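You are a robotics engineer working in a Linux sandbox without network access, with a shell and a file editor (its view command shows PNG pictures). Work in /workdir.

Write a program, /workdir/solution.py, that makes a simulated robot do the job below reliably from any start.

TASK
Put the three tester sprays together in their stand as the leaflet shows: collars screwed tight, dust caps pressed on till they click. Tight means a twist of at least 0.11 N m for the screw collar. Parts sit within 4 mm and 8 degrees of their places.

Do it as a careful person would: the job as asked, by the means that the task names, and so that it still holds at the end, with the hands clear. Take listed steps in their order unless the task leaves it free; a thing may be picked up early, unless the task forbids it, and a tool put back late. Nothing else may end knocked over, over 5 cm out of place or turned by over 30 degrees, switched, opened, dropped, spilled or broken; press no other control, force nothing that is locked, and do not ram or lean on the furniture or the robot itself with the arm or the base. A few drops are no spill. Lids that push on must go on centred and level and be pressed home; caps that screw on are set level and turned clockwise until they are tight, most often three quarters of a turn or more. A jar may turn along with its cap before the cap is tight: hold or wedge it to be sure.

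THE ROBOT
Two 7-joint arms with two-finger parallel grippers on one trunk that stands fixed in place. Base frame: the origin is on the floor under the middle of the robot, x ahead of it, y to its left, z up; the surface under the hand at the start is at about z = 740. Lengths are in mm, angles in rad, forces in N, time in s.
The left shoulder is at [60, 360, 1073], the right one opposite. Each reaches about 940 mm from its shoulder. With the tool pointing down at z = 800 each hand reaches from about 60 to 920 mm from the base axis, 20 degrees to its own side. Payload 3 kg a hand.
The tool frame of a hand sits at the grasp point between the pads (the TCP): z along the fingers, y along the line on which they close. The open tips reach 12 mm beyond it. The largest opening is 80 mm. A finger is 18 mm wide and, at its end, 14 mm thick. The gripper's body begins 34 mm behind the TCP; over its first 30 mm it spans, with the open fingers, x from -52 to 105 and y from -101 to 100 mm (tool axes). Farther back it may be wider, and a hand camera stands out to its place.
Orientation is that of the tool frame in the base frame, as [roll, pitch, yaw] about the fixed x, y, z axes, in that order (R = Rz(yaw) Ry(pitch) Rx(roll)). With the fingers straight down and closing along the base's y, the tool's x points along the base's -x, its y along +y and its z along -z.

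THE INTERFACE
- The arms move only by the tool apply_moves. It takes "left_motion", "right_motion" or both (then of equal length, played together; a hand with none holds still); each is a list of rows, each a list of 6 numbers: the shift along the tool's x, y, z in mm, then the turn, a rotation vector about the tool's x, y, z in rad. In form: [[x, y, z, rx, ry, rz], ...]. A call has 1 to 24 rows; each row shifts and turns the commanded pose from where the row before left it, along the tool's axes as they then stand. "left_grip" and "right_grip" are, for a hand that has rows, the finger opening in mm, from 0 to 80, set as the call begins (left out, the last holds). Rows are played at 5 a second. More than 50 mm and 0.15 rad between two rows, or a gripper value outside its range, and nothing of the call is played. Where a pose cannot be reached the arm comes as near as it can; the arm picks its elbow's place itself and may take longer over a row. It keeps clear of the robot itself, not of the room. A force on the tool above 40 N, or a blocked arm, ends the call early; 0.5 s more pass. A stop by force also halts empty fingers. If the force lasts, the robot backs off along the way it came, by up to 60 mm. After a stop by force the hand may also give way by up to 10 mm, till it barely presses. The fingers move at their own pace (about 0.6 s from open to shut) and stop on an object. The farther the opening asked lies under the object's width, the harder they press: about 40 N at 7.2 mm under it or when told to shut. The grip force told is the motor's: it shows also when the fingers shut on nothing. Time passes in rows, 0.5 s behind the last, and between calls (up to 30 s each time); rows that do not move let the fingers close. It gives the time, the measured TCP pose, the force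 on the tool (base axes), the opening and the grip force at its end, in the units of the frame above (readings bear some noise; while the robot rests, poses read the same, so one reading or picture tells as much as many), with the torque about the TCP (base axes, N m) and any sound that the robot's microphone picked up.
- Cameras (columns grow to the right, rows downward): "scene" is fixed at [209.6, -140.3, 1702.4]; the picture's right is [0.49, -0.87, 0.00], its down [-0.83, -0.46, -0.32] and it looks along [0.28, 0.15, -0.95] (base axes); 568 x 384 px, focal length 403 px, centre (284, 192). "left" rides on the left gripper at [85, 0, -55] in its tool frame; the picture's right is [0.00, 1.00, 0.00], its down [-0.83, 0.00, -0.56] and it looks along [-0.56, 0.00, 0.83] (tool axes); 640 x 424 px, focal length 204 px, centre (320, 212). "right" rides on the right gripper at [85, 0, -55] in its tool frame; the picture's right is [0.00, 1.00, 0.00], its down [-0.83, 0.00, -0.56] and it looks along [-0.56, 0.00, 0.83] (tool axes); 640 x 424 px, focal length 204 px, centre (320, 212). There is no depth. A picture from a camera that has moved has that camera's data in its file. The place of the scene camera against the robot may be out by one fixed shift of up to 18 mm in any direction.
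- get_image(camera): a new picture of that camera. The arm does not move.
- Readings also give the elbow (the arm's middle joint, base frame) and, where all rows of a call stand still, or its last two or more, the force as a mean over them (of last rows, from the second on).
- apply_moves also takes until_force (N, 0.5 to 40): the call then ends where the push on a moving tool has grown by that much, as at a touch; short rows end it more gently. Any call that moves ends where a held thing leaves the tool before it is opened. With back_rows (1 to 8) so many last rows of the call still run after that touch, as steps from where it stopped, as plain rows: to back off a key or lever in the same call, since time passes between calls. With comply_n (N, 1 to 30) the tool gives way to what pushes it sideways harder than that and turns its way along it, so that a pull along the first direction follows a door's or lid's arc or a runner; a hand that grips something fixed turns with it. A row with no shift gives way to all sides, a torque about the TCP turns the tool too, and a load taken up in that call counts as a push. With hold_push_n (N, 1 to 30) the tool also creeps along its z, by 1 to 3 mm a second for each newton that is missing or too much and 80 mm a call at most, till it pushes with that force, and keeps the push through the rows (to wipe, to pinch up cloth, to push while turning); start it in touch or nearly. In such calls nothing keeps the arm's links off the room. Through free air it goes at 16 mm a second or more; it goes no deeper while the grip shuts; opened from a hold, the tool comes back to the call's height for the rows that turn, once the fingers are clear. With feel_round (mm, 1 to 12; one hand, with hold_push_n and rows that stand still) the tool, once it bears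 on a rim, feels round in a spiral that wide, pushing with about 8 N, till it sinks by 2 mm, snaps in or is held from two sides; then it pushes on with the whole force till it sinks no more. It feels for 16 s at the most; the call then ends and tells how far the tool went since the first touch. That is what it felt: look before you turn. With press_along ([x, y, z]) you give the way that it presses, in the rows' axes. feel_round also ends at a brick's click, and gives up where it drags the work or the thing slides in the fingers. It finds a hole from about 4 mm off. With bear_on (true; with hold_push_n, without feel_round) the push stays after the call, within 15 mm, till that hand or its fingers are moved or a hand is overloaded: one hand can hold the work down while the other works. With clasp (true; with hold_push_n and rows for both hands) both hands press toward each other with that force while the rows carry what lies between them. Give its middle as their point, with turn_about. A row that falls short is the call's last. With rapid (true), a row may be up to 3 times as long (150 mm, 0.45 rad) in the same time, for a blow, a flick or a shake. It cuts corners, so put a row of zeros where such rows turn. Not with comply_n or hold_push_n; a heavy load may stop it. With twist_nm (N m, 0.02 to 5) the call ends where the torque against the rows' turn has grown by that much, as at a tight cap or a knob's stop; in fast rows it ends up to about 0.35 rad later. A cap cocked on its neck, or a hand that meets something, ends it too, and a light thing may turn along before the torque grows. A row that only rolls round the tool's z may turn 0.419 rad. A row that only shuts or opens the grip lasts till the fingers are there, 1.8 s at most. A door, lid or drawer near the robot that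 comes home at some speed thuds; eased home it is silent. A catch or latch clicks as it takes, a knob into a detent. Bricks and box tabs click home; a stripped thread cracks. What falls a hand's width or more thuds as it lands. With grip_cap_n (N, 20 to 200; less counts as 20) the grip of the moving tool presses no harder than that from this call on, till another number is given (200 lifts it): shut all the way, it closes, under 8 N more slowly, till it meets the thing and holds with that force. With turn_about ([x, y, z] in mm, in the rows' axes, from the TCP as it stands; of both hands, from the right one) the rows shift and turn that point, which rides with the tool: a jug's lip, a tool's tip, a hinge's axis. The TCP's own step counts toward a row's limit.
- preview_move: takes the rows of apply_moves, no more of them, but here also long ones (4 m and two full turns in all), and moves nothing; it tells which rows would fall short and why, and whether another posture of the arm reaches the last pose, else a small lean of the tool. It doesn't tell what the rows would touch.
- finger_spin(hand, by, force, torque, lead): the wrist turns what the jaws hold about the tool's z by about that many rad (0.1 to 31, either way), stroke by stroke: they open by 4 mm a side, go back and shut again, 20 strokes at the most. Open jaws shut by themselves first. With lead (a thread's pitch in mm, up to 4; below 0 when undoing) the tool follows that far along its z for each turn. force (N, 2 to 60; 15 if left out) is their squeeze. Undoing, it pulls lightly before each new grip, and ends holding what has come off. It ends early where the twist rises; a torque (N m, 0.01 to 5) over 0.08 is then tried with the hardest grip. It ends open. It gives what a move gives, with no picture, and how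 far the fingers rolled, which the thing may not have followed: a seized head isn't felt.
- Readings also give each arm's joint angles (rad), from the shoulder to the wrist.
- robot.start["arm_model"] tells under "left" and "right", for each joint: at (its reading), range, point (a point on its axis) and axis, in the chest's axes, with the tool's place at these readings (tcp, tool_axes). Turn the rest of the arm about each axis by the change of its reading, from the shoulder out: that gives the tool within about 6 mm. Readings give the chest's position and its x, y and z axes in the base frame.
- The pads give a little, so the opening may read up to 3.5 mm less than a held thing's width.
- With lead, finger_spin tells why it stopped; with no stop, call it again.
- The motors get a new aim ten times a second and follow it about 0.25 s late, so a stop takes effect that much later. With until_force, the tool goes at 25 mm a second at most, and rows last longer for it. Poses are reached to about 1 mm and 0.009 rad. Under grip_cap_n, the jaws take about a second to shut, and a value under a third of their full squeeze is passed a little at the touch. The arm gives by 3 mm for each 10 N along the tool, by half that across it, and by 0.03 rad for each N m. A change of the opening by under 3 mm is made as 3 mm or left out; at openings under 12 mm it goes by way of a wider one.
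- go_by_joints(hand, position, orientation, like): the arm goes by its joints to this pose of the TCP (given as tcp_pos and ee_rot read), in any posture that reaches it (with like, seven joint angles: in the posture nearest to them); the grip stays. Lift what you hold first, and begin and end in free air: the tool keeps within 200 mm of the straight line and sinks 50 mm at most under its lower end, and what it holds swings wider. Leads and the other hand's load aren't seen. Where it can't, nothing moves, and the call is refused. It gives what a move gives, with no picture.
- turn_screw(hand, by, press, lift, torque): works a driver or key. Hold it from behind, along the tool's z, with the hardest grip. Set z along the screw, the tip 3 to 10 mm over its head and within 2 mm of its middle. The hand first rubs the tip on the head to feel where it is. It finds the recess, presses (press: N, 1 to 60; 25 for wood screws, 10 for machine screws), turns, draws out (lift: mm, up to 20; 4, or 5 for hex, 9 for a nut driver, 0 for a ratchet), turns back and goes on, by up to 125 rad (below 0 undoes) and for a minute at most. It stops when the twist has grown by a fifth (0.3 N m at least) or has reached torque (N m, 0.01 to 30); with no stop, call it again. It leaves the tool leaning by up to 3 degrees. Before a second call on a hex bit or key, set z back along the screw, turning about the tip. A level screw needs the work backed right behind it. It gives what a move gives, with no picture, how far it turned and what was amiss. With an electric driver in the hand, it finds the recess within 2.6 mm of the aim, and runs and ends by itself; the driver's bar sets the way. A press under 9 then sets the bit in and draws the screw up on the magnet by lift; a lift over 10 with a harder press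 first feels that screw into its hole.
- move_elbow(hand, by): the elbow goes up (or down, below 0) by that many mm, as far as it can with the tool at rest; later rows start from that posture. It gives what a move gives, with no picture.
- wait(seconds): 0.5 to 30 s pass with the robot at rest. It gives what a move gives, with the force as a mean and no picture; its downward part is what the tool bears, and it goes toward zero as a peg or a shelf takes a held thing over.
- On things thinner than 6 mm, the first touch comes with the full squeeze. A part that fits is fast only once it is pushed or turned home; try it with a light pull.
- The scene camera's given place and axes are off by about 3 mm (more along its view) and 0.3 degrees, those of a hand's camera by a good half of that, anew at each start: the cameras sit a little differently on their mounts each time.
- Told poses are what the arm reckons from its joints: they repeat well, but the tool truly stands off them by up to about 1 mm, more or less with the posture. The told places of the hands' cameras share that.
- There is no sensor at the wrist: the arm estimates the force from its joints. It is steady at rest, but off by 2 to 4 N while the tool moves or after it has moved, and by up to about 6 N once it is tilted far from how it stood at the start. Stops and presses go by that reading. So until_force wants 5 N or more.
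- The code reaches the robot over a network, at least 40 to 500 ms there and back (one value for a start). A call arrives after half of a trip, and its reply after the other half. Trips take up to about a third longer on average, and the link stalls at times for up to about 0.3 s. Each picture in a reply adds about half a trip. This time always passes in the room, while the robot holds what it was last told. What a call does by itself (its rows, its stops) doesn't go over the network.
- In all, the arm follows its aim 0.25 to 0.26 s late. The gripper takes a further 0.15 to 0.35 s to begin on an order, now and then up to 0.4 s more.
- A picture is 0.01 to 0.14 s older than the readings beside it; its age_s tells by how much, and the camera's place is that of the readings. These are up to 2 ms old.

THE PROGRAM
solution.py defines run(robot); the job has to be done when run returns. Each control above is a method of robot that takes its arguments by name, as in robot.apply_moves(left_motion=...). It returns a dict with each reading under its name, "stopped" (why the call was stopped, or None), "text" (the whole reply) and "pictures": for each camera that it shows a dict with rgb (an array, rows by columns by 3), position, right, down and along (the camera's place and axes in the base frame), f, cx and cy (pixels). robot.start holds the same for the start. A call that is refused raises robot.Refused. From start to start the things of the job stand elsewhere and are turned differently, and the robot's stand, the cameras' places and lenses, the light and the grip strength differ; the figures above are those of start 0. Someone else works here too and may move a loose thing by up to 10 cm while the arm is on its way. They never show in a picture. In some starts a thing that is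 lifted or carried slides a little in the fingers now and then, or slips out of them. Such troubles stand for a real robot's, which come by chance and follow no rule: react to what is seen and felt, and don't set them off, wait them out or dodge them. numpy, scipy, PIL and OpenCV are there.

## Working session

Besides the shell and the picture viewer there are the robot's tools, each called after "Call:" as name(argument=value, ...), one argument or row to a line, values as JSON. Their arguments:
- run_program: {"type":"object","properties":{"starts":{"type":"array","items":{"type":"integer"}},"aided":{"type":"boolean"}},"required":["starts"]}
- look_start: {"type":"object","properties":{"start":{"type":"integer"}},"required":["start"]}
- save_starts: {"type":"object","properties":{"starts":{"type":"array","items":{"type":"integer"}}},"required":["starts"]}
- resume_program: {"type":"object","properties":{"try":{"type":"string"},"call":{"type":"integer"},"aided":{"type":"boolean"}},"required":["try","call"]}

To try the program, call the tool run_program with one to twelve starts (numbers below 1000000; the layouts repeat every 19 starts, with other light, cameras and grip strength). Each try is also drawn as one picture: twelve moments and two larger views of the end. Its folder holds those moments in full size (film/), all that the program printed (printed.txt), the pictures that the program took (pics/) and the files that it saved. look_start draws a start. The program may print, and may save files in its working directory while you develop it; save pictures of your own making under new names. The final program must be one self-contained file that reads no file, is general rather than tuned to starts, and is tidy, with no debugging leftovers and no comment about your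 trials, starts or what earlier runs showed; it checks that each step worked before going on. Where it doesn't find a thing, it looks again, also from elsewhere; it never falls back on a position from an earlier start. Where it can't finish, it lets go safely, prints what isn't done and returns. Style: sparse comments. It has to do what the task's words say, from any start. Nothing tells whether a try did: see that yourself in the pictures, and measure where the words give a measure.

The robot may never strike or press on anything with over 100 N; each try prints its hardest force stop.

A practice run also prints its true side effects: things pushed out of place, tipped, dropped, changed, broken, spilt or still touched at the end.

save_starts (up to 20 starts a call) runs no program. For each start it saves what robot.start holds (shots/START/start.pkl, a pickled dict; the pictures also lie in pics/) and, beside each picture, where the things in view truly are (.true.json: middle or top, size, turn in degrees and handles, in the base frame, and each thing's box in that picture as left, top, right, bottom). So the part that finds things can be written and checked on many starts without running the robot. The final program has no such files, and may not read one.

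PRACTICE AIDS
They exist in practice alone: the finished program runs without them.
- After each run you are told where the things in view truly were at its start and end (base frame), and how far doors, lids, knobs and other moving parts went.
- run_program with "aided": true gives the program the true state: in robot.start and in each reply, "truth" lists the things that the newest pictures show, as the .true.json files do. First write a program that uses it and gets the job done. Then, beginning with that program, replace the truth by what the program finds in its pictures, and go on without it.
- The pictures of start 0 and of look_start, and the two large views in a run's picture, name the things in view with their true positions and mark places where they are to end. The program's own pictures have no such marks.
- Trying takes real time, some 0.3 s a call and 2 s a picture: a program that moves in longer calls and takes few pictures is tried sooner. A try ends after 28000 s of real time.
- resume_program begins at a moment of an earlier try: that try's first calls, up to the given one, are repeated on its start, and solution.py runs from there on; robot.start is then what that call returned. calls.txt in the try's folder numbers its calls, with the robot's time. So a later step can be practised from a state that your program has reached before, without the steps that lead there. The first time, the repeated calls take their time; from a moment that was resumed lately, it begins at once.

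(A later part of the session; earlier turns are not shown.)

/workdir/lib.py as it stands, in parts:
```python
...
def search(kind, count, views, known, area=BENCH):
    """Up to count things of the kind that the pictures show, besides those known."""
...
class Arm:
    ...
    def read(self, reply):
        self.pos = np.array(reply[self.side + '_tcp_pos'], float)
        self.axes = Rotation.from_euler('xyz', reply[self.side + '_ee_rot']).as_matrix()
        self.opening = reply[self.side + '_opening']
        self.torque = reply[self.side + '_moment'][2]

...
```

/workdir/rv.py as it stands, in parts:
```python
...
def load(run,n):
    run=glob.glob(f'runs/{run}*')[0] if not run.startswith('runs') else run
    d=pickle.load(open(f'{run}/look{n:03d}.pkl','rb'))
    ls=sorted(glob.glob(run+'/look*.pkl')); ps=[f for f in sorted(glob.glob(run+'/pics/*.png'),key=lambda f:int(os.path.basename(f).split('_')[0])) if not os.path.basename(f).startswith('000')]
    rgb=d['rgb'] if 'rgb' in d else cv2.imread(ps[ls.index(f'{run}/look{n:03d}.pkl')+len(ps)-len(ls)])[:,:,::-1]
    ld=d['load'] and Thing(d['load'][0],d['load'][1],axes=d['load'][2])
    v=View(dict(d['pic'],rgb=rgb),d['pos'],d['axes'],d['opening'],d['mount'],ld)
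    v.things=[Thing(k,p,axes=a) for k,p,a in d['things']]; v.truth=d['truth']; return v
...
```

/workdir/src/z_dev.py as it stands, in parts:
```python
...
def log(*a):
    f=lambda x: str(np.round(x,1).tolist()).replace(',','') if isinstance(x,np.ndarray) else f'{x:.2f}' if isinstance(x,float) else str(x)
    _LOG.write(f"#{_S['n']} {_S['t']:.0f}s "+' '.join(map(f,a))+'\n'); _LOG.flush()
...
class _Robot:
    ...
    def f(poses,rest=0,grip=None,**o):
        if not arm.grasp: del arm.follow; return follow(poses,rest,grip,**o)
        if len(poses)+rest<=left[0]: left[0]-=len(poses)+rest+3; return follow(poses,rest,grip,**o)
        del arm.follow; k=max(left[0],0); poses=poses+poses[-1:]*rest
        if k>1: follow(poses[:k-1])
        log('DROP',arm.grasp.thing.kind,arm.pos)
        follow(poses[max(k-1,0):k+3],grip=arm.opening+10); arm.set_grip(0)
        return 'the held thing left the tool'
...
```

```bash
cd /workdir && cat > sc.py <<'E'
import re,glob,sys,math
def wrap(a): return (a+math.pi)%(2*math.pi)-math.pi
for d in sorted(glob.glob('runs/0[23]*_start*')):
    if int(d[5:8])<int(sys.argv[1]): continue
    try: L=open(d+'/log.txt').read().split('\n')
    except: continue
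    i=0
    while i<len(L):
        if ' SCREW' in L[i]:
            prev=[l for l in L[:i] if ' yaw ' in l and ' F ' in l][-1]
            yaw=float(re.search(r'yaw (\S+)',prev)[1]); z0=float(re.search(r'\[\S+ \S+ (\S+)\]',prev)[1]); tot=0; out=[]; i+=1; held=True
            while i<len(L) and re.match(r'#\d+ \d+s     [lr] ',L[i]):
                l=L[i]; y=float(re.search(r'yaw (\S+)',l)[1]); mz=float(re.search(r'Mz (\S+)',l)[1]); z=float(re.search(r'\[\S+ \S+ (\S+)\]',l)[1])
                if 'twist_nm' in l:
                    tot+=(yaw-y+0.05)%(2*math.pi)-0.05
                    if 'torque grew' in l: out.append('T')
                elif "'grip': 44" in l:
                    tot+=wrap(yaw-y); out.append('%.1f(%.0f)'%(tot,(z-z0)*10))
                yaw=y; i+=1
            print(d[5:],'z0',z0,' '.join(out))
        else: i+=1
E
python3 sc.py 23 | awk '{print $NF}' | sed 's/(.*//' | sort -n | uniq -c | tr '\n' ';'; echo; python3 sc.py 34
```

```text
      1 6.5;      1 7.9;      1 12.7;      1 12.9;      5 13.0;      9 13.1;     48 13.2;     20 13.3;     14 13.4;      8 13.5;      5 13.6;      2 13.8;      1 13.9;      1 14.0;      1 15.0;      1 16.4;
034_start41 z0 876.4 3.0(-11) 7.9(-32) 12.9(-51)
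034_start41 z0 876.6 3.0(-14) 8.0(-50) T 11.5(-47) T 13.4(-54)
034_start41 z0 876.3 1.6(-2) 6.4(-35) 11.3(-50) T 13.2(-53)
034_start42 z0 876.0 2.8(-15) 7.7(-51) 12.5(-79) T 13.4(-52)
034_start43 z0 876.7 3.0(-13) 7.9(-38) 12.7(-56) T 13.3(-57)
034_start43 z0 876.6 3.1(-15) 8.0(-48) 12.8(-52) T 13.2(-54)
034_start43 z0 877.2 3.0(-14) 7.9(-48) T 11.5(-51) T 13.5(-56)
034_start44 z0 877.0 2.9(-14) 7.7(-50) 12.6(-51) T 13.2(-54)
034_start44 z0 876.7 3.1(-21) 8.0(-32) T 13.2(-54)
034_start44 z0 876.8 3.2(-16) 8.1(-34) T 13.0(-51)
034_start45 z0 877.3 2.9(-14) 7.7(-50) 12.5(-69) T 13.2(-51)
034_start45 z0 877.4 3.0(-13) 7.8(-41) 12.6(-54) T 13.3(-52)
034_start45 z0 877.5 3.1(-16) 7.9(-50) 12.8(-50) T 13.3(-51)
034_start46 z0 876.6 3.1(-12) 8.1(-33) 13.1(-56) T 13.4(-52)
034_start46 z0 877.1 3.3(-11) 8.2(-33) T 13.2(-27)
034_start46 z0 877.0 1.7(-4) 6.6(-26) 11.4(-51) T 13.2(-55)
034_start47 z0 877.7 3.0(-14) T 3.4(-13) 8.3(-47) T 13.2(-47)
034_start47 z0 878.2 1.5(-9) T 3.2(-6) 8.2(-43) 13.1(-71) T 15.0(-63)
034_start48 z0 876.4 3.0(-12) 7.9(-32) 12.7(-48) T 13.4(-54)
034_start48 z0 876.1 3.1(-18) 8.0(-24) 12.8(-45) T 13.3(-49) T 13.6(-57)
034_start48 z0 876.9 3.0(-13) 7.9(-30) 12.7(-45) T 13.3(-54)
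034_start49 z0 877.0 2.9(-14) 7.9(-31) 12.8(-74) T 13.4(-53)
034_start49 z0 876.5 2.8(-9) 7.8(-49) 12.8(-49) T 13.2(-51)
034_start49 z0 876.4 2.7(-10) 7.7(-50) 12.6(-80) T 13.2(-65)
034_start50 z0 876.3 1.4(-5) 6.4(-20) 11.3(-42) T 13.4(-57)
034_start50 z0 876.4 1.6(-7) 6.5(-25) 11.4(-56) T 13.2(-50)
034_start50 z0 876.1 1.6(-2) 6.5(-39) 11.3(-49) T 13.5(-55)
035_start42 z0 876.1 2.9(-12) 7.7(-46) 12.6(-69) T 13.4(-56)
035_start42 z0 877.0 1.6(-5) 6.4(-39) 11.3(-39) T 13.6(-49)
035_start42 z0 876.6 1.4(-5) 6.3(-43) 11.1(-73) T 13.1(-52)
035_start47 z0 877.0 3.0(-12) 7.8(-44) 12.7(-82) T 13.2(-55)
035_start47 z0 876.0 3.1(-14) 7.9(-49) T 12.6(-55) T 13.3(-57)
035_start47 z0 877.8 1.6(-6) 6.4(-21) 11.3(-79) T 13.3(-54) T 13.9(-55)
035_start49 z0 876.9 2.8(-12) 7.7(-29) 12.5(-50) T 13.2(-49)
035_start49 z0 876.7 2.9(-16) 7.8(-50) 12.7(-51) T 13.1(-54)
035_start49 z0 877.3 2.7(-13) 7.7(-50) 12.7(-54) T 13.2(-55)
035_start51 z0 876.1 1.5(0) 6.4(-39) 11.4(-70) T 13.4(-49)
035_start51 z0 876.9 1.5(-3) 6.5(-41)
035_start51 z0 877.0 0.9(3) 3.0(-13) 5.1(-30) 7.3(-31) 9.4(-42) 11.6(-56) T 13.5(-54)
035_start52 z0 876.3 3.0(-12) 7.9(-32) T 9.1(-35) T 11.9(-50) T 13.1(-54)
035_start52 z0 876.9 3.1(-12) 8.0(-30) 12.8(-59) T 13.2(-57)
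035_start52 z0 876.5 3.0(-14) 7.9(-50)
035_start53 z0 877.4 3.1(-14) 8.0(-32) T 13.0(-54)
035_start53 z0 877.2 3.1(-15) 7.9(-52) 12.8(-74) T 13.3(-55)
035_start53 z0 877.4 3.1(-12) T 6.0(-25) 10.9(-59) T 13.2(-56) T 13.6(-54)
035_start54 z0 877.4 2.9(-12) 7.7(-29) 12.5(-53) T 13.2(-55)
035_start54 z0 877.7 3.1(-16) 8.0(-54) T 13.2(-59)
035_start54 z0 877.2 3.2(-15) 8.1(-29) T 13.2(-58)
035_start55 z0 876.1 2.9(-13) 7.8(-32) 12.7(-58) T 13.3(-53)
035_start55 z0 876.1 3.1(-13) 7.9(-46) 12.8(-72) T 13.4(-53)
035_start55 z0 877.3 3.1(-11) 8.0(-32) 12.8(-71) T 13.3(-54)
035_start56 z0 876.8 3.1(-11) 7.9(-50) 12.7(-60) T 13.2(-60)
035_start56 z0 877.4 3.2(-13) 8.0(-49) 12.9(-55) T 13.2(-56)
035_start56 z0 877.0 3.0(-13) 7.9(-30) 12.7(-59) T 13.2(-51) T 13.5(-54) T 13.8(-58)
035_start57 z0 877.1 3.1(-12) 8.0(-26) 12.8(-44) T 13.2(-55)
035_start57 z0 876.2 3.0(-13) 7.9(-55) 12.7(-55) T 13.2(-51)
035_start57 z0 876.5 2.9(-14) 7.8(-21) 12.6(-83) T 13.1(-54)
035_start58 z0 877.5 2.9(-14) 7.8(-48) 12.6(-49) T 13.3(-54)
035_start58 z0 877.4 1.6(-9) 6.5(-21) 11.5(-50) T 13.2(-53)
035_start58 z0 876.7 1.7(-6) 6.6(-42) 11.6(-43) T 13.3(-52) T 13.6(-58)
035_start59 z0 877.2 T 2.5(-2) 7.4(-40) T 8.3(-28) T 13.1(-53)
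035_start59 z0 878.1 3.2(-14) 8.0(-33) 12.8(-57) T 16.4(-55)
035_start59 z0 877.4 1.7(-4) 6.5(-23) 11.4(-51) T 13.1(-53)
```

```bash
cd /workdir && grep -n "PICK sign" runs/035_start54/log.txt; awk '/PICK sign/{f=1} f' runs/035_start54/log.txt | cut -c1-200; echo; for d in runs/03[45]_start*; do echo -n "${d:5} "; awk '/PLACE sign/{f=1} f' $d/log.txt | grep -E "until_force" | sed -E 's/.*\[(\S+) (\S+) (\S+)\] yaw.*/\3/' | tr '\n' ' '; awk '/PLACE sign/{f=1} f' $d/log.txt | grep "locate sign" | tail -1 | sed 's/.*locate sign//'; done
```

```text
311:#373 794s PICK sign right cost 15 at [554. 120. 750.] yaw -76 pitch -72 to [671. 100. 750.] seat real 1662
#373 794s PICK sign right cost 15 at [554. 120. 750.] yaw -76 pitch -72 to [671. 100. 750.] seat real 1662
#374 796s     r 7 {'grip': 18.0} [574.6 33.4 820.7] yaw -3.070 F [-0.6 0.0 -0.4] Mz -0.10 op 17.80 
#375 796s   locate sign 1 True n 74 sh 0.88 0.89 d [-0.3 0.3] -0.0 at [553.2 120.7 750.0] TRUE[0.8 -0.7 0.0] dyaw 0.2 tilt 0
#377 802s   locate sign 2 True n 155 sh 0.89 0.95 d [1.3 0.2] -0.0 at [554.5 120.9 750.0] TRUE[-0.5 -0.9 0.0] dyaw 0.2 tilt 0
#378 804s     r 4 {'until_force': 8} [574.5 33.9 786.1] yaw 1.807 F [-0.9 -1.2 2.6] Mz -0.50 op 17.80 
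#379 806s     r 1 {'grip': 0.0} [574.5 33.9 786.1] yaw 1.805 F [-1.0 -1.1 2.6] Mz -0.48 op 3.10 
#380 807s PLACE sign real 1680
#382 810s   inhand sign n dfoot [0.0 0.0 0.0] dpitch 0.0 before TRUE[-0.7 -1.5 -1.2] d after TRUE[-0.7 -1.5 -1.2] dyaw 0.3 tilt 0
#382 810s   locate stand 1 True n 465 sh 0.68 0.68 d [1.3 0.1] 0.0 at [700.0 101.8 740.0] TRUE[-1.0 0.2 0.0] dyaw 0.0 tilt 0
#384 812s   inhand sign n dfoot [0.0 0.0 0.0] dpitch 0.0 before TRUE[-1.1 -1.8 -1.3] d after TRUE[-1.1 -1.8 -1.3] dyaw 0.3 tilt 0
#384 812s   locate stand 2 True n 1001 sh 0.64 0.60 d [0.0 0.0] -0.0 at [700.0 101.8 740.0] TRUE[-1.0 0.2 0.0] dyaw 0.1 tilt 0
#384 812s SINK  real 1692
#387 817s     r 10 {'until_force': 6} [676.1 11.4 791.3] yaw 1.620 F [-0.5 -0.1 0.6] Mz -0.46 op 3.10 stopped in row 6 (right hand): TOUCH
#391 822s     r 8 {'until_force': 6} [679.4 12.0 794.0] yaw 1.620 F [-1.0 -1.5 0.4] Mz -0.48 op 3.10 stopped in row 3 (right hand): TOUCH
#394 825s     r 9 {'until_force': 6} [677.3 9.8 793.9] yaw 1.618 F [0.1 -1.2 1.4] Mz -0.48 op 3.10 stopped in row 4 (right hand): TOUCH
#397 829s     r 9 {'until_force': 6} [677.2 12.9 792.9] yaw 1.619 F [-0.2 -1.6 1.5] Mz -0.39 op 3.10 stopped in row 5 (right hand): TOUCH
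#401 834s     r 9 {'until_force': 6} [675.3 9.4 794.2] yaw 1.620 F [0.2 -0.5 1.2] Mz -0.44 op 3.10 stopped in row 4 (right hand): TOUCH
#405 838s     r 9 {'until_force': 6} [673.9 13.1 794.0] yaw 1.619 F [0.9 -0.5 1.4] Mz -0.29 op 3.10 stopped in row 4 (right hand): TOUCH
#408 842s     r 9 {'until_force': 6} [679.7 10.1 793.9] yaw 1.620 F [-0.9 -0.5 0.3] Mz -0.47 op 3.10 stopped in row 4 (right hand): TOUCH
#412 847s     r 9 {'until_force': 6} [676.2 13.2 790.3] yaw 1.620 F [-0.4 -1.0 2.4] Mz -0.40 op 3.10 stopped in row 5 (right hand): TOUCH
#413 848s     r 1 {'grip': 10.0} [675.9 13.6 790.3] yaw 1.611 F [0.0 -1.1 1.1] Mz -0.40 op 10.30 
#415 850s   locate sign 1 True n 114 sh 0.95 0.95 d [0.1 0.0] 0.1 at [671.8 102.6 750.0] TRUE[-0.8 -0.6 4.0] dyaw -0.0 tilt 3
#417 856s     r 18 {'grip': 80.0} [629.9 100.6 970.2] yaw -2.807 F [-0.8 0.2 -0.7] Mz 0.00 op 80.00 
#418 856s   locate sign 1 True n 116 sh 0.97 0.97 d [0.6 0.0] 0.0 at [672.3 102.6 750.0] TRUE[-1.3 -0.6 4.0] dyaw 0.1 tilt 3
#418 856s   locate cap 1 True n 81 sh 1.00 1.00 d [-3.4 -0.0] 0.0 at [709.0 101.5 874.0] TRUE[2.0 0.5 -1.0] dyaw 18.4 tilt 0
#418 856s   locate cap 1 True n 70 sh 1.00 1.00 d [-2.8 1.8] 0.0 at [713.3 25.6 874.0] TRUE[2.7 -0.6 -1.0] dyaw -22.8 tilt 0
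#418 856s   locate cap 1 True n 78 sh 1.00 1.00 d [-3.1 -0.5] 0.0 at [705.6 178.8 874.0] TRUE[2.4 1.2 -1.0] dyaw -21.8 tilt 0
#418 856s WITHDRAW  real 1783
#420 859s     r 1 {'grip': 80.0} [629.9 100.7 970.1] yaw -2.807 F [0.0 -0.4 -1.0] Mz -0.10 op 80.00 
#422 865s WITHDRAW  real 1792
#422 865s END real 1792

034_start41 787.3  1 True n 116 sh 0.97 0.97 d [2.2 0.2] 0.0 at [676.6 4.5 750.0] TRUE[-0.6 -0.5 0.0] dyaw 0.6 tilt 0
034_start42 034_start43 786.2  1 True n 119 sh 0.99 0.99 d [0.5 0.1] 0.0 at [528.3 -10.4 750.0] TRUE[-0.3 -1.6 0.0] dyaw 0.4 tilt 0
034_start44 787.6  1 True n 119 sh 0.99 0.99 d [1.9 0.5] 0.0 at [576.3 125.0 750.0] TRUE[-1.3 -1.0 0.0] dyaw 0.2 tilt 0
034_start45 787.3  1 True n 89 sh 0.74 0.75 d [1.3 0.2] 0.0 at [641.9 113.4 750.0] TRUE[-0.9 -0.4 0.0] dyaw 0.0 tilt 0
034_start46 786.8  1 True n 118 sh 0.98 0.98 d [1.0 1.0] 0.0 at [635.9 -87.2 750.0] TRUE[-0.9 -0.8 0.0] dyaw 0.1 tilt 0
034_start47 034_start48 786.7  1 True n 119 sh 0.99 0.99 d [1.6 0.2] 0.0 at [578.2 -29.1 750.0] TRUE[-0.2 0.1 0.0] dyaw 0.1 tilt 0
034_start49 786.8  1 True n 115 sh 0.97 0.98 d [-2.7 0.4] -0.5 at [814.7 67.6 750.0] TRUE[1.3 -0.6 0.0] dyaw -0.3 tilt 0
034_start50 787.4  1 True n 119 sh 0.99 0.99 d [0.6 -0.5] 0.0 at [583.0 -126.1 750.0] TRUE[0.0 1.1 0.0] dyaw 0.5 tilt 0
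035_start42 786.8  1 True n 120 sh 1.00 1.00 d [2.2 -1.8] 0.0 at [657.1 -86.1 750.0] TRUE[-1.1 1.1 0.0] dyaw 0.6 tilt 0
035_start47 793.1 795.2 795.3 795.2 787.5  1 True n 120 sh 1.00 1.00 d [2.5 -1.2] 0.0 at [673.8 8.4 750.0] TRUE[-1.8 0.6 0.0] dyaw 0.4 tilt 0
035_start49 786.8  1 True n 115 sh 0.96 0.96 d [-1.7 0.3] -0.9 at [814.0 67.1 750.0] TRUE[1.0 -1.1 0.0] dyaw 0.6 tilt 0
035_start51 787.3  1 True n 119 sh 0.99 0.99 d [0.3 -0.1] 0.0 at [593.0 -99.3 750.0] TRUE[0.0 0.3 0.0] dyaw 0.2 tilt 0
035_start52 785.6  1 True n 119 sh 0.99 0.99 d [1.8 -0.5] 0.0 at [629.8 -66.1 750.0] TRUE[-0.8 0.1 0.0] dyaw 0.3 tilt 0
035_start53 786.3  1 True n 119 sh 0.99 0.99 d [2.2 0.3] 0.0 at [531.1 -46.5 750.0] TRUE[-1.1 -0.5 0.0] dyaw 0.6 tilt 0
035_start54 791.3 794.0 793.9 792.9 794.2 794.0 793.9 790.3  1 True n 116 sh 0.97 0.97 d [0.6 0.0] 0.0 at [672.3 102.6 750.0] TRUE[-1.3 -0.6 4.0] dyaw 0.1 tilt 3
035_start55 786.6  1 True n 119 sh 0.99 0.99 d [1.5 0.3] 0.0 at [698.7 23.2 750.0] TRUE[-0.7 -1.2 0.0] dyaw -0.2 tilt 0
035_start56 785.9  1 True n 120 sh 1.00 1.00 d [0.8 0.6] 0.0 at [600.4 -12.8 750.0] TRUE[0.6 -0.2 0.0] dyaw 0.5 tilt 0
035_start57 787.0  1 True n 112 sh 0.93 0.94 d [-2.5 0.1] -0.9 at [655.5 15.1 750.0] TRUE[1.5 -1.1 0.0] dyaw 0.2 tilt 0
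035_start58 794.2 786.4  1 True n 117 sh 0.97 0.98 d [0.0 -3.1] 0.0 at [690.1 -24.5 750.0] TRUE[0.9 0.5 0.0] dyaw 1.1 tilt 0
035_start59 786.5  1 True n 120 sh 1.00 1.00 d [0.4 0.1] 0.0 at [628.3 -71.0 750.0] TRUE[0.7 0.0 0.0] dyaw -0.1 tilt 0
```

```bash
cd /workdir && sed -n 1,110p src/e_plan.py
```

```text
# ---------------------------------------------------------------- planning

def boxes(*rows):
    """Rounded boxes from rows of (x range, y range, z range, rounding)."""
    spans = np.array([row[:3] for row in rows], float)
    rounding = np.array([row[3] for row in rows], float)
    return spans.mean(2), abs(spans[..., 1] - spans[..., 0]) / 2 - rounding[:, None], rounding


def box_gaps(points, shape):
    middles, halves, rounding = shape
    if not len(points):
        return np.full(len(middles), 99.0)
    outside = abs(points[:, None] - middles) - halves
    return (np.linalg.norm(outside.clip(min=0), axis=-1) + outside.max(-1).clip(max=0)).min(0) - rounding


@functools.lru_cache(None)
def hand_boxes(opening):
    fingers = [((-9.5, 9.5), (side * opening / 2, side * (opening / 2 + thick)), zs, 0)
               for side in (-1, 1) for thick, zs in ((14.3, (-5, 12)), (20, (-14, -5)), (26, (-34, -14)))]
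    return boxes(*fingers, ((-21, 21), (-104, 104), (-80, -34), 4), ((-32, 32), (-104, 104), (-110, -70), 8),
                 ((-53, -20), (-17, 17), (-81, -45), 0), ((76, 111), (-17, 17), (-84, -46), 4),
                 ((20, 85), (-8, 8), (-105, -62), 0), ((-32, 32), (-94, 82), (-158, -108), 10),
                 ((-47, 47), (-47, 47), (-270, -108), 28))


FINGER_BOXES = 6


def gaps(arm, pose, opening, cloud):
    """How far each part of the hand and the forearm stays from the cloud and from the table."""
    middles, halves, rounding = shape = hand_boxes(round(opening))
    near = (cloud - pose.pos) @ pose.axes
    near = near[(abs(near - [28, 0, -128]) < [110, 130, 166]).all(1)]
    floor = pose.pos[2] + middles @ pose.axes[2] - halves @ abs(pose.axes[2]) - rounding - TABLE
    floor[:FINGER_BOXES] = 99
    wrist, forearm, _, _ = arm.posture(pose)
    balls = wrist - np.outer([-45, 0, 60, 120, 180], forearm)
    tall = cloud[cloud[:, 2] > balls[:, 2].min() - 90]
    arm_gap = np.linalg.norm(tall[:, None] - balls, axis=-1).min(initial=200) - 56
    return np.r_[np.minimum(box_gaps(near, shape), floor), min(arm_gap, balls[:, 2].min() - 62 - TABLE)]


def load_gap(load, cloud):
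    near = load.local(cloud)
    shape = boxes(*[(*zip(s.points.min(0), s.points.max(0)), 0) for s in load.solids])
    return box_gaps(near[(abs(near) < 170).all(1)], shape).min()


def crowding(gap):
    return 10 * ((1 - gap.clip(max=20) / 20) ** 3).sum()


class Part:
    """How one kind of part is handled. Heights are over its foot.

    stroke: how far over its seat its foot starts; play: how far off the seat's height it may come to rest;
    slack: how far off centre it still goes in."""

    def __init__(self, height, grasp, widths, symmetry, stroke, play, slack, pitches):
        self.height, self.grasp, self.widths, self.symmetry = height, grasp, widths, symmetry
        self.stroke, self.play, self.slack, self.pitches = stroke, play, slack, pitches

    def width(self, twist):
        return self.widths[round(twist / (math.pi / 2)) % len(self.widths)]

    def fills(self, opening, twist):
        return abs(opening - self.width(twist)) < min(4, self.width(twist) / 2)


LEANS = (0, 10, -10, 20, -20, 28, -28)
STEEP_LEANS = LEANS + (-40, -50)
FINE_LEANS = STEEP_LEANS + (5, -5, 15, -15, 24, -24, 32, -32, -36)
PARTS = {**{tone: Part(118, 88, (36, 50), math.pi, 36, 12, 2.0, LEANS) for tone in COLOURS},
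         'pump': Part(138, 128, (14,), 2 * math.pi, 120, 19, 3.0, LEANS),
         'collar': Part(24, 14, (31,), None, 45, 2.5, 0.75, (0,)),
         'cap': Part(32, 22, (27,), None, 34, 3, 0.85, (0,)),
         'sign': Part(34, 37, (4, 180), math.pi, 18, 4.8, 1.7, (-72, -66, -60)),
         'pump holder': Part(138, 121, (156, 43), math.pi, 20, 4, 3.0, (0, 10, -10))}
SIGN_END = 89.0
# The heights at which a part that lies in a tight place can be taken.
HOLDS = {**dict.fromkeys(COLOURS, (20, 38, 56, 74, 88)), 'pump': (90, 100, 128)}
EASY = 14.0

Plan = collections.namedtuple('Plan', 'cost arm thing goal pick place')


def cost_of(plan):
    return plan.cost if plan else math.inf


def grasp_pose(thing, yaw, pitch, hold=None):
    pos = thing.world((hold or PARTS[thing.kind].grasp) * UP) + 7 * UP * (thing.fallen and thing.kind in COLOURS)
    pos[2] = max(pos[2], TABLE + 12.4 * math.cos(pitch) + 9.5 * abs(math.sin(pitch)) + 1.6)
    return Pose(pos + spin(yaw) @ [SIGN_END, 0, 0] * (thing.kind == 'sign'), yaw, pitch)


def open_width(thing, twist):
    return PARTS[thing.kind].width(twist) + (14 if thing.kind == 'sign' or thing.fallen else 22)


def free_width(thing, twist):
    return PARTS[thing.kind].width(twist) + (6 if thing.kind == 'sign' else 9)


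def rate_poses(arm, thing, pitch, cloud, placing=False, hold=None):
    """The poses in which the arm can hold the thing where it is, with their costs."""
```

```bash
cd /workdir && ls runs/035_start54/pics | tail -5; ls runs/035_start54/film; python3 - <<'E'
import pickle,glob
for n in (384,415,418):
    d=pickle.load(open(f'runs/035_start54/look{n}.pkl','rb'))
    for t in d['truth']:
        if t['name'] in('tester sign','tester stand'): print(n,{k:v for k,v in t.items() if k!='box'})
E
python3 - <<'E'
from PIL import Image
import glob
f=sorted(glob.glob('/workdir/runs/035_start54/pics/*.png'))[-2:]
ims=[Image.open(x).convert('RGB') for x in f]
W=Image.new('RGB',(1280,848*2))
for i,im in enumerate(ims): W.paste(im.resize((1280,848),Image.LANCZOS),(0,848*i))
W.save('/workdir/v/s54.png')
E
```

```text
429_right.png
461_right.json
461_right.png
464_right.json
464_right.png
00_0s.png
01_48s.png
02_92s.png
03_120s.png
04_152s.png
05_195s.png
06_264s.png
07_335s.png
08_431s.png
09_540s.png
10_711s.png
11_865s.png
384 {'name': 'tester stand', 'centre': [699.0, 102.0, 758.0], 'size': [230.0, 95.0, 36.0], 'yaw': -87.0, 'tilt': 0, 'foot_top_z': [740.0, 776.0]}
384 {'name': 'tester sign', 'centre': [647.0, 97.0, 785.0], 'size': [180.0, 4.0, 34.0], 'yaw': -87.0, 'tilt': 0, 'foot_top_z': [768.0, 802.0]}
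415 {'name': 'tester stand', 'centre': [699.0, 102.0, 758.0], 'size': [230.0, 95.0, 36.0], 'yaw': -87.0, 'tilt': 0, 'foot_top_z': [740.0, 776.0]}
415 {'name': 'tester sign', 'centre': [671.0, 102.0, 771.0], 'size': [180.0, 4.0, 34.0], 'yaw': -87.0, 'tilt': 3, 'foot_top_z': [750.0, 792.0]}
418 {'name': 'tester stand', 'centre': [699.0, 102.0, 758.0], 'size': [230.0, 95.0, 36.0], 'yaw': -87.0, 'tilt': 0, 'foot_top_z': [740.0, 776.0]}
418 {'name': 'tester sign', 'centre': [671.0, 102.0, 771.0], 'size': [180.0, 4.0, 34.0], 'yaw': -87.0, 'tilt': 3, 'foot_top_z': [750.0, 792.0]}
```

View /workdir/v/s54.png

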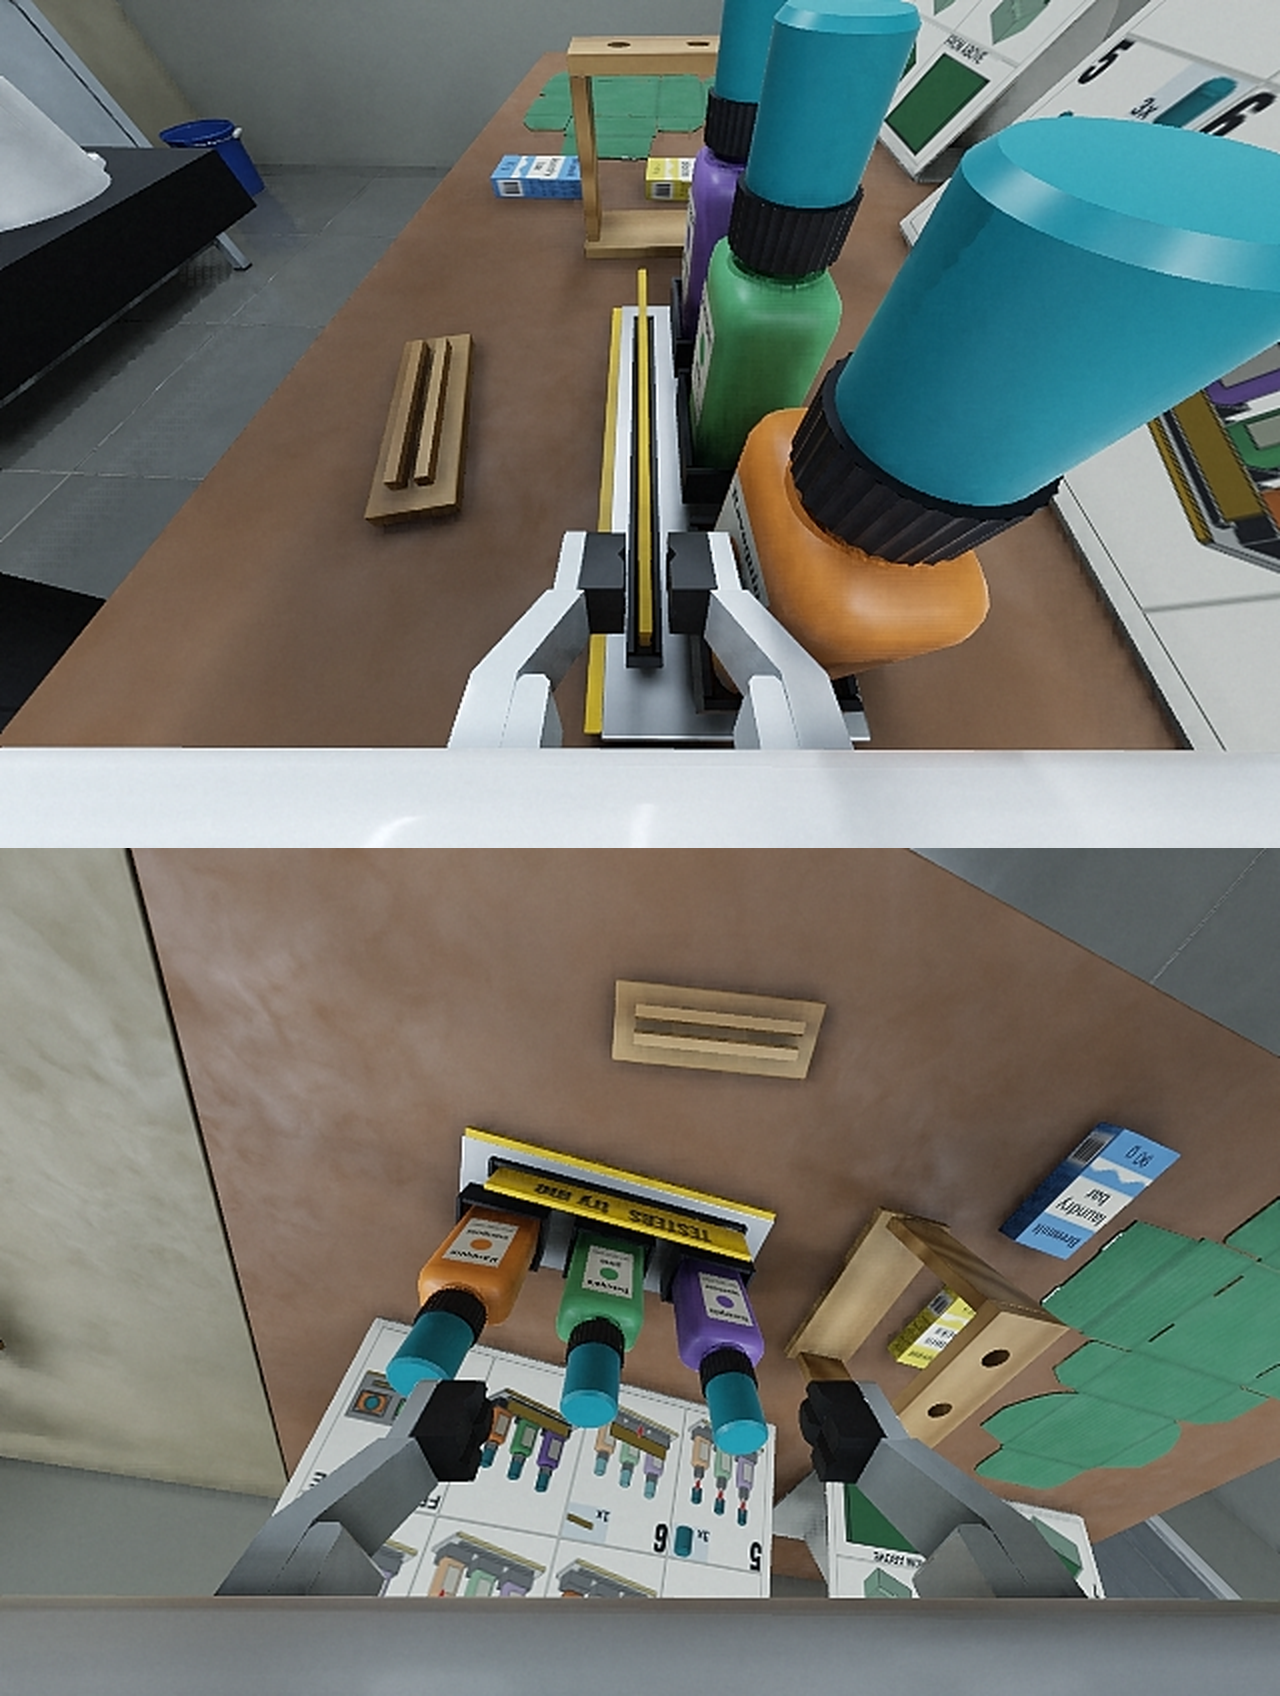

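```bash
cd /workdir && cat src/b_vision.py; cat rv.py
```

```text
# ---------------------------------------------------------------- pictures

CONTRAST = {'purple': (0, -1, 1), 'green': (-0.7, 1, -0.3), 'orange': (1, 0, -1), 'teal': (-1, 0.5, 0.5),
            'yellow': (0.4, 0.6, -1), 'black': (-0.5, -0.3, -0.2), 'white': (0.2, 0.2, 0.6),
            'wood': (0.2, 0.7, -1), 'mouth': (-0.4, -0.4, -0.2)}


def tones_of(rgb):
    """Colour masks, after a white balance on the grey palm at the picture's foot and then on the table."""
    red, green, blue = np.moveaxis(np.log(cv2.GaussianBlur(rgb, (0, 0), 0.6) + 6), -1, 0)
    a, b, light = red - green, green - blue, rgb.max(-1)
    a -= np.median(a[-15:]) + 0.02
    b -= np.median(b[-15:])
    brown, level = (abs(a - 0.25) < 0.1) & (abs(b - a) < 0.1), 110.0
    if brown.sum() > 8000:
        a -= np.median(a[brown]) - 0.24
        b -= np.median(b[brown]) - 0.25
        level = np.median(light[brown])
    teal = (a < -0.33) & (abs(b + 0.05) < 0.17)
    black = ((light < 0.3 * level) | (light < 0.75 * level) & (abs(a + 0.02) < 0.13) & (abs(b) < 0.16)) & ~teal
    tones = {'purple': (a > 0.05) & (b < -0.25) & (light > 0.2 * level), 'green': (a < -0.22) & (b > 0.15),
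             'orange': (a > 0.31) & (b > 0.5), 'yellow': (a > -0.05) & (a < 0.3) & (b > 0.4 + a),
             'teal': teal, 'black': black, 'table': (a > 0.11) & (a < 0.42) & (abs(b - a) < 0.11) & ~black,
             'wood': (a > 0.08) & (a < 0.5) & (b > a + 0.1) & (b < a + 0.5),
             'mouth': light < 0.6 * cv2.dilate(light, np.ones((9, 9))),
             'white': (abs(a + 0.01) < 0.09) & (abs(b - 0.03) < 0.15) & (light > 0.8 * level)}
    return {name: mask.astype(np.float32) for name, mask in tones.items()}


def sample(image, pixels):
    pixels = np.clip(pixels - 0.5, -9, 9999).astype(np.float32)
    return cv2.remap(image, pixels, None, cv2.INTER_LINEAR, borderValue=0)


def camera_frame(picture):
    return np.array(picture['position'], float), np.array([picture[k] for k in ('right', 'down', 'along')], float).T


class View:
    """A hand camera's picture; mount is that camera's correction (shift and turn, tool axes)."""

    def __init__(self, picture, pos, axes, opening, mount, load=None):
        self.rgb = np.asarray(picture['rgb'], np.float32)
        self.tones = tones_of(self.rgb)
        self.focal, self.centre = picture['f'], np.array([picture['cx'], picture['cy']], float)
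        self.told_eye, self.told_axes = camera_frame(picture)
        self.hand = Thing('hand', pos, solids=hand_shape(opening), axes=axes)
        self.opening = opening
        self.remount(mount)
        self.carry(load)

    def carry(self, load):
        self.load, self.carried = load, [self.hand, load] if load else [self.hand]
        self.open = np.float32(~self.cover(self.carried, grow=3))

    def remount(self, mount):
        self.eye = self.told_eye + self.hand.axes @ mount[:3]
        self.axes = turn(self.hand.axes @ mount[3:]) @ self.told_axes

    def project(self, points):
        seen = (points - self.eye) @ self.axes
        depth = seen[..., 2:]
        return np.where(depth > 5, self.centre + self.focal * seen[..., :2] / depth.clip(min=5), -1e4)

    def cover(self, things, grow=0, tone=None):
        mask = np.zeros(self.rgb.shape[:2], np.uint8)
        for thing in things:
            for solid in thing.solids:
                if tone is None or solid.tone == tone:
                    seen = (thing.world(solid.points) - self.eye) @ self.axes
                    if seen[:, 2].max() > 10:
                        pixels = self.centre - 0.5 + self.focal * seen[:, :2] / seen[:, 2:].clip(min=10)
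                        hull = cv2.convexHull(np.round(pixels * 8).astype(np.int32))
                        cv2.fillConvexPoly(mask, hull, 1, shift=3)
        if grow:
            mask = cv2.dilate(mask, cv2.getStructuringElement(cv2.MORPH_ELLIPSE, (2 * grow + 1,) * 2))
        return mask > 0

    def outline(self, thing, others):
        """Points of the thing's silhouette that should show, with their outward normals in the picture."""
        pieces = [(t, s) for t in dict.fromkeys([thing, *self.carried, *others]) for s in t.solids]
        found = []
        for solid in thing.solids:
            pixels = self.project(thing.world(solid.points))
            if solid.tone is None or pixels.min() < -3000:
                continue
            hull = cv2.convexHull(pixels.astype(np.float32), returnPoints=False)[:, 0]
            closed = np.append(hull, hull[0])
            steps = np.diff(pixels[closed], axis=0)
            run = np.append(0, np.cumsum(np.linalg.norm(steps, axis=1)))
            marks = np.arange(0.5, run[-1], max(1.5, run[-1] / 120))
            side = np.searchsorted(run, marks) - 1
            share = ((marks - run[side]) / np.diff(run)[side])[:, None]
            points = solid.points[closed[side]] * (1 - share) + solid.points[closed[side + 1]] * share
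            normals = steps[side] @ [[0, -1], [1, 0]] / np.diff(run)[side, None]
            spots = thing.world(points)
            margin = normals @ self.axes[:, :2].T * ((spots - self.eye) @ self.axes[:, 2:] * 2.5 / self.focal)
            at = self.project(spots)
            shows = (at > 4).all(1) & (at < np.array(self.rgb.shape[1::-1]) - 4).all(1)
            rays = spots - self.eye
            rays /= np.linalg.norm(rays, axis=1)[:, None]
            for owner, other in pieces:
                way = owner.world(other.middle) - self.eye
                if other is solid and owner is thing or \
                        not (way @ way - (rays @ way) ** 2 < (other.radius + 5) ** 2).any():
                    continue
                eye, outside = owner.local(self.eye), owner.local(spots + margin)
                beyond = eye + (outside - eye) * (4 if other.tone == solid.tone else 0.96)
                shows &= ~other.cuts(eye, beyond)
                shows &= ~other.cuts(eye, eye + (owner.local(spots - margin) - eye) * 0.96)
            if shows.any():
                found.append((solid.tone, points[shows], normals[shows]))
        return found

    def edges(self, thing, outline, reach):
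        """Seeks an outline in the picture: points found, normals, where their edges lie, number sought."""
        steps = np.arange(-reach - 2, reach + 2.1, 0.5)
        matched, total = [(np.zeros((0, 3)), np.zeros((0, 2)), np.zeros((0, 2)))], 0
        for tone, points, normals in outline:
            start = self.project(thing.world(points))
            path = start[:, None] + steps[:, None] * normals[:, None]
            level = cv2.GaussianBlur(sample(self.rgb, path) @ np.float32(CONTRAST[tone]), (5, 1), 1.0)
            inside = sample(self.tones[tone], path)
            fall = level[:, 3:-5] - level[:, 5:-3]
            fits = np.maximum(inside[:, :-8], inside[:, 2:-6]) * (1.2 - inside[:, 8:])
            peak = (fall >= level[:, 2:-6] - level[:, 4:-4]) & (fall > level[:, 4:-4] - level[:, 6:-2])
            merit = fall * fits * peak * np.exp(-0.5 * (steps[4:-4] / reach) ** 2)
            best, rows = merit.argmax(1) + 4, np.arange(len(points))
            before, top, after = (level[rows, best + k - 1] - level[rows, best + k + 1] for k in (-1, 0, 1))
            shift = steps[best] + 0.25 * (after - before) / np.maximum(2 * top - before - after, 1e-6)
            good = merit.max(1) > 2.5
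            matched.append((points[good], normals[good], (start + shift[:, None] * normals)[good]))
            total += len(points)
        points, normals, pixels = (np.vstack(part) for part in zip(*matched))
        return points, normals, pixels, total

    def presence(self, thing, others):
        """How many of the thing's outline points should show, and the share of them with its colour inside."""
        depths = np.array([[[2.5]], [[5.0]]])
        votes = [sample(self.tones[tone], self.project(thing.world(points)) - depths * normals).max(0)
                 for tone, points, normals in self.outline(thing, others)]
        votes = np.concatenate(votes or [[]])
        return len(votes), votes.sum() / max(len(votes), 1)


# Outline points that match, their share of those that should, that share in the last picture alone,
# and a measure that ranks matches by both their extent and their closeness.
Match = collections.namedtuple('Match', 'points share latest merit')


def misfit(view, thing, edges):
    points, normals, pixels, _ = edges
    return ((view.project(thing.world(points)) - pixels) * normals).sum(1)


def fit(thing, views, others, moves, reaches=(7, 4, 2.5, 2.5), about=(0, 0, 0), limit=np.inf):
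    """Lays the thing's outline on the pictures.

    moves: rows of (shift, turn), each scaled to its likely size; limit: how many times that it may come to."""
    moves = np.array(moves, float)
    axes, pivot = thing.axes, thing.world(about)
    amounts = np.zeros(len(moves))

    def put(amounts):
        move = amounts @ moves
        thing.axes = turn(move[3:]) @ axes
        thing.pos = pivot + move[:3] - thing.axes @ about

    def residuals(amounts):
        put(amounts)
        return np.concatenate([misfit(v, thing, e) for v, e in zip(views, edges)] + [amounts * 0.7])

    for reach in reaches:
        edges = [view.edges(thing, view.outline(thing, others), reach) for view in views]
        amounts = least_squares(residuals, amounts, loss='soft_l1' if reach > 3 else 'cauchy', f_scale=0.7,
                                bounds=(-limit, limit), max_nfev=15).x
        put(amounts)
    errors = [abs(misfit(v, thing, e)) for v, e in zip(views, edges)]
    close, sought = [int((error < 1.2).sum()) for error in errors], max(1, sum(e[3] for e in edges))
    merit = np.exp(-3 * np.concatenate(errors) ** 2).sum() ** 2 / sought
    return Match(sum(close), sum(close) / sought, (close[-1] + 4) / (edges[-1][3] + 4), merit)


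def shifts(*vectors):
    return [np.r_[v, 0, 0, 0] for v in vectors]


def turns(*vectors):
    return [np.r_[0, 0, 0, v] for v in vectors]


SLIDE = shifts((20, 0, 0), (0, 20, 0))
SWIVEL = SLIDE + turns((0, 0, 0.4))
TUMBLE = SWIVEL + shifts(8 * UP) + turns((0.2, 0, 0), (0, 0.2, 0))


def sideways(view):
    """The moves that a single picture shows well."""
    return shifts(8 * view.hand.axes[:, 1], (1.5 if view.hand.axes[2, 2] < -0.5 else 0.2) * UP) + turns(0.05 * UP)


PAD_FACE = (9.0, 1.0, 9.27, -4.55, 10.05)


def calibrate(views):
    """Finds how a camera truly sits from the near faces of its hand's pads; None if they don't show."""
    x, inner, outer, back, tip = PAD_FACE
    likely = np.array([1.6] * 3 + [0.0023] * 3)

    def pad_outline(view):
        found = []
        for side in (-1, 1):
            corners = np.array([(x, side * (view.opening / 2 + y), z)
                                for y, z in ((outer, back), (outer, tip), (inner, tip))])
            pixels = view.project(view.hand.world(corners))
            for a, b, count in ((0, 1, 14), (1, 2, 9)):
                normal = (pixels[b] - pixels[a]) @ [[0, -1], [1, 0]]
                normal *= np.sign(normal @ (pixels[1] - pixels.mean(0))) / norm(normal)
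                points = corners[a] + np.linspace(0.2, 0.8, count)[:, None] * (corners[b] - corners[a])
                found.append(('black', points, np.tile(normal, (count, 1))))
        return found

    def residuals(amounts):
        for view in views:
            view.remount(amounts * likely)
        return np.concatenate([misfit(v, v.hand, e) for v, e in zip(views, edges)] + [amounts * 0.5])

    amounts = np.zeros(6)
    for reach in (10, 7, 4, 2.5, 2.5):
        edges = [view.edges(view.hand, pad_outline(view), reach) for view in views]
        amounts = least_squares(residuals, amounts, loss='soft_l1' if reach > 3 else 'cauchy', f_scale=0.5).x
        close = (abs(residuals(amounts)) < 0.8).sum() / sum(e[3] for e in edges)
    return amounts * likely if close > 0.6 else None
from tv import *
import sys,os
def load(run,n):
    run=glob.glob(f'runs/{run}*')[0] if not run.startswith('runs') else run
    d=pickle.load(open(f'{run}/look{n:03d}.pkl','rb'))
    ls=sorted(glob.glob(run+'/look*.pkl')); ps=[f for f in sorted(glob.glob(run+'/pics/*.png'),key=lambda f:int(os.path.basename(f).split('_')[0])) if not os.path.basename(f).startswith('000')]
    rgb=d['rgb'] if 'rgb' in d else cv2.imread(ps[ls.index(f'{run}/look{n:03d}.pkl')+len(ps)-len(ls)])[:,:,::-1]
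    ld=d['load'] and Thing(d['load'][0],d['load'][1],axes=d['load'][2])
    v=View(dict(d['pic'],rgb=rgb),d['pos'],d['axes'],d['opening'],d['mount'],ld)
    v.things=[Thing(k,p,axes=a) for k,p,a in d['things']]; v.truth=d['truth']; return v
def draw(v,near=70,sc=3,r=(90,100),at=None,marks=True):
    c=v.hand.world([0,0,25]) if at is None else at
    T=[t for t in v.things if norm((t.pos-v.hand.pos)[:2])<near]+([v.load] if v.load else [])
    im=overlay(v,[],sc,around(v,c,r),rot=False); x0,y0=around(v,c,r)[:2]
    for t in T*marks:
        ol=v.outline(t,v.things)
        for tone,pts,n in ol:
            for q in v.project(t.world(pts)): cv2.circle(im,tuple(np.round(((q-[x0,y0])*sc-.5)*8).astype(int)),7,(0,0,255),-1,cv2.LINE_AA,3)
        for q in v.edges(t,ol,2.5)[2]: cv2.circle(im,tuple(np.round(((q-[x0,y0])*sc-.5)*8).astype(int)),7,(0,255,255),-1,cv2.LINE_AA,3)
    return im[::-1,::-1]
if __name__=='__main__':
    grid([draw(load(sys.argv[1],int(n))) for n in sys.argv[2:]],3)
```

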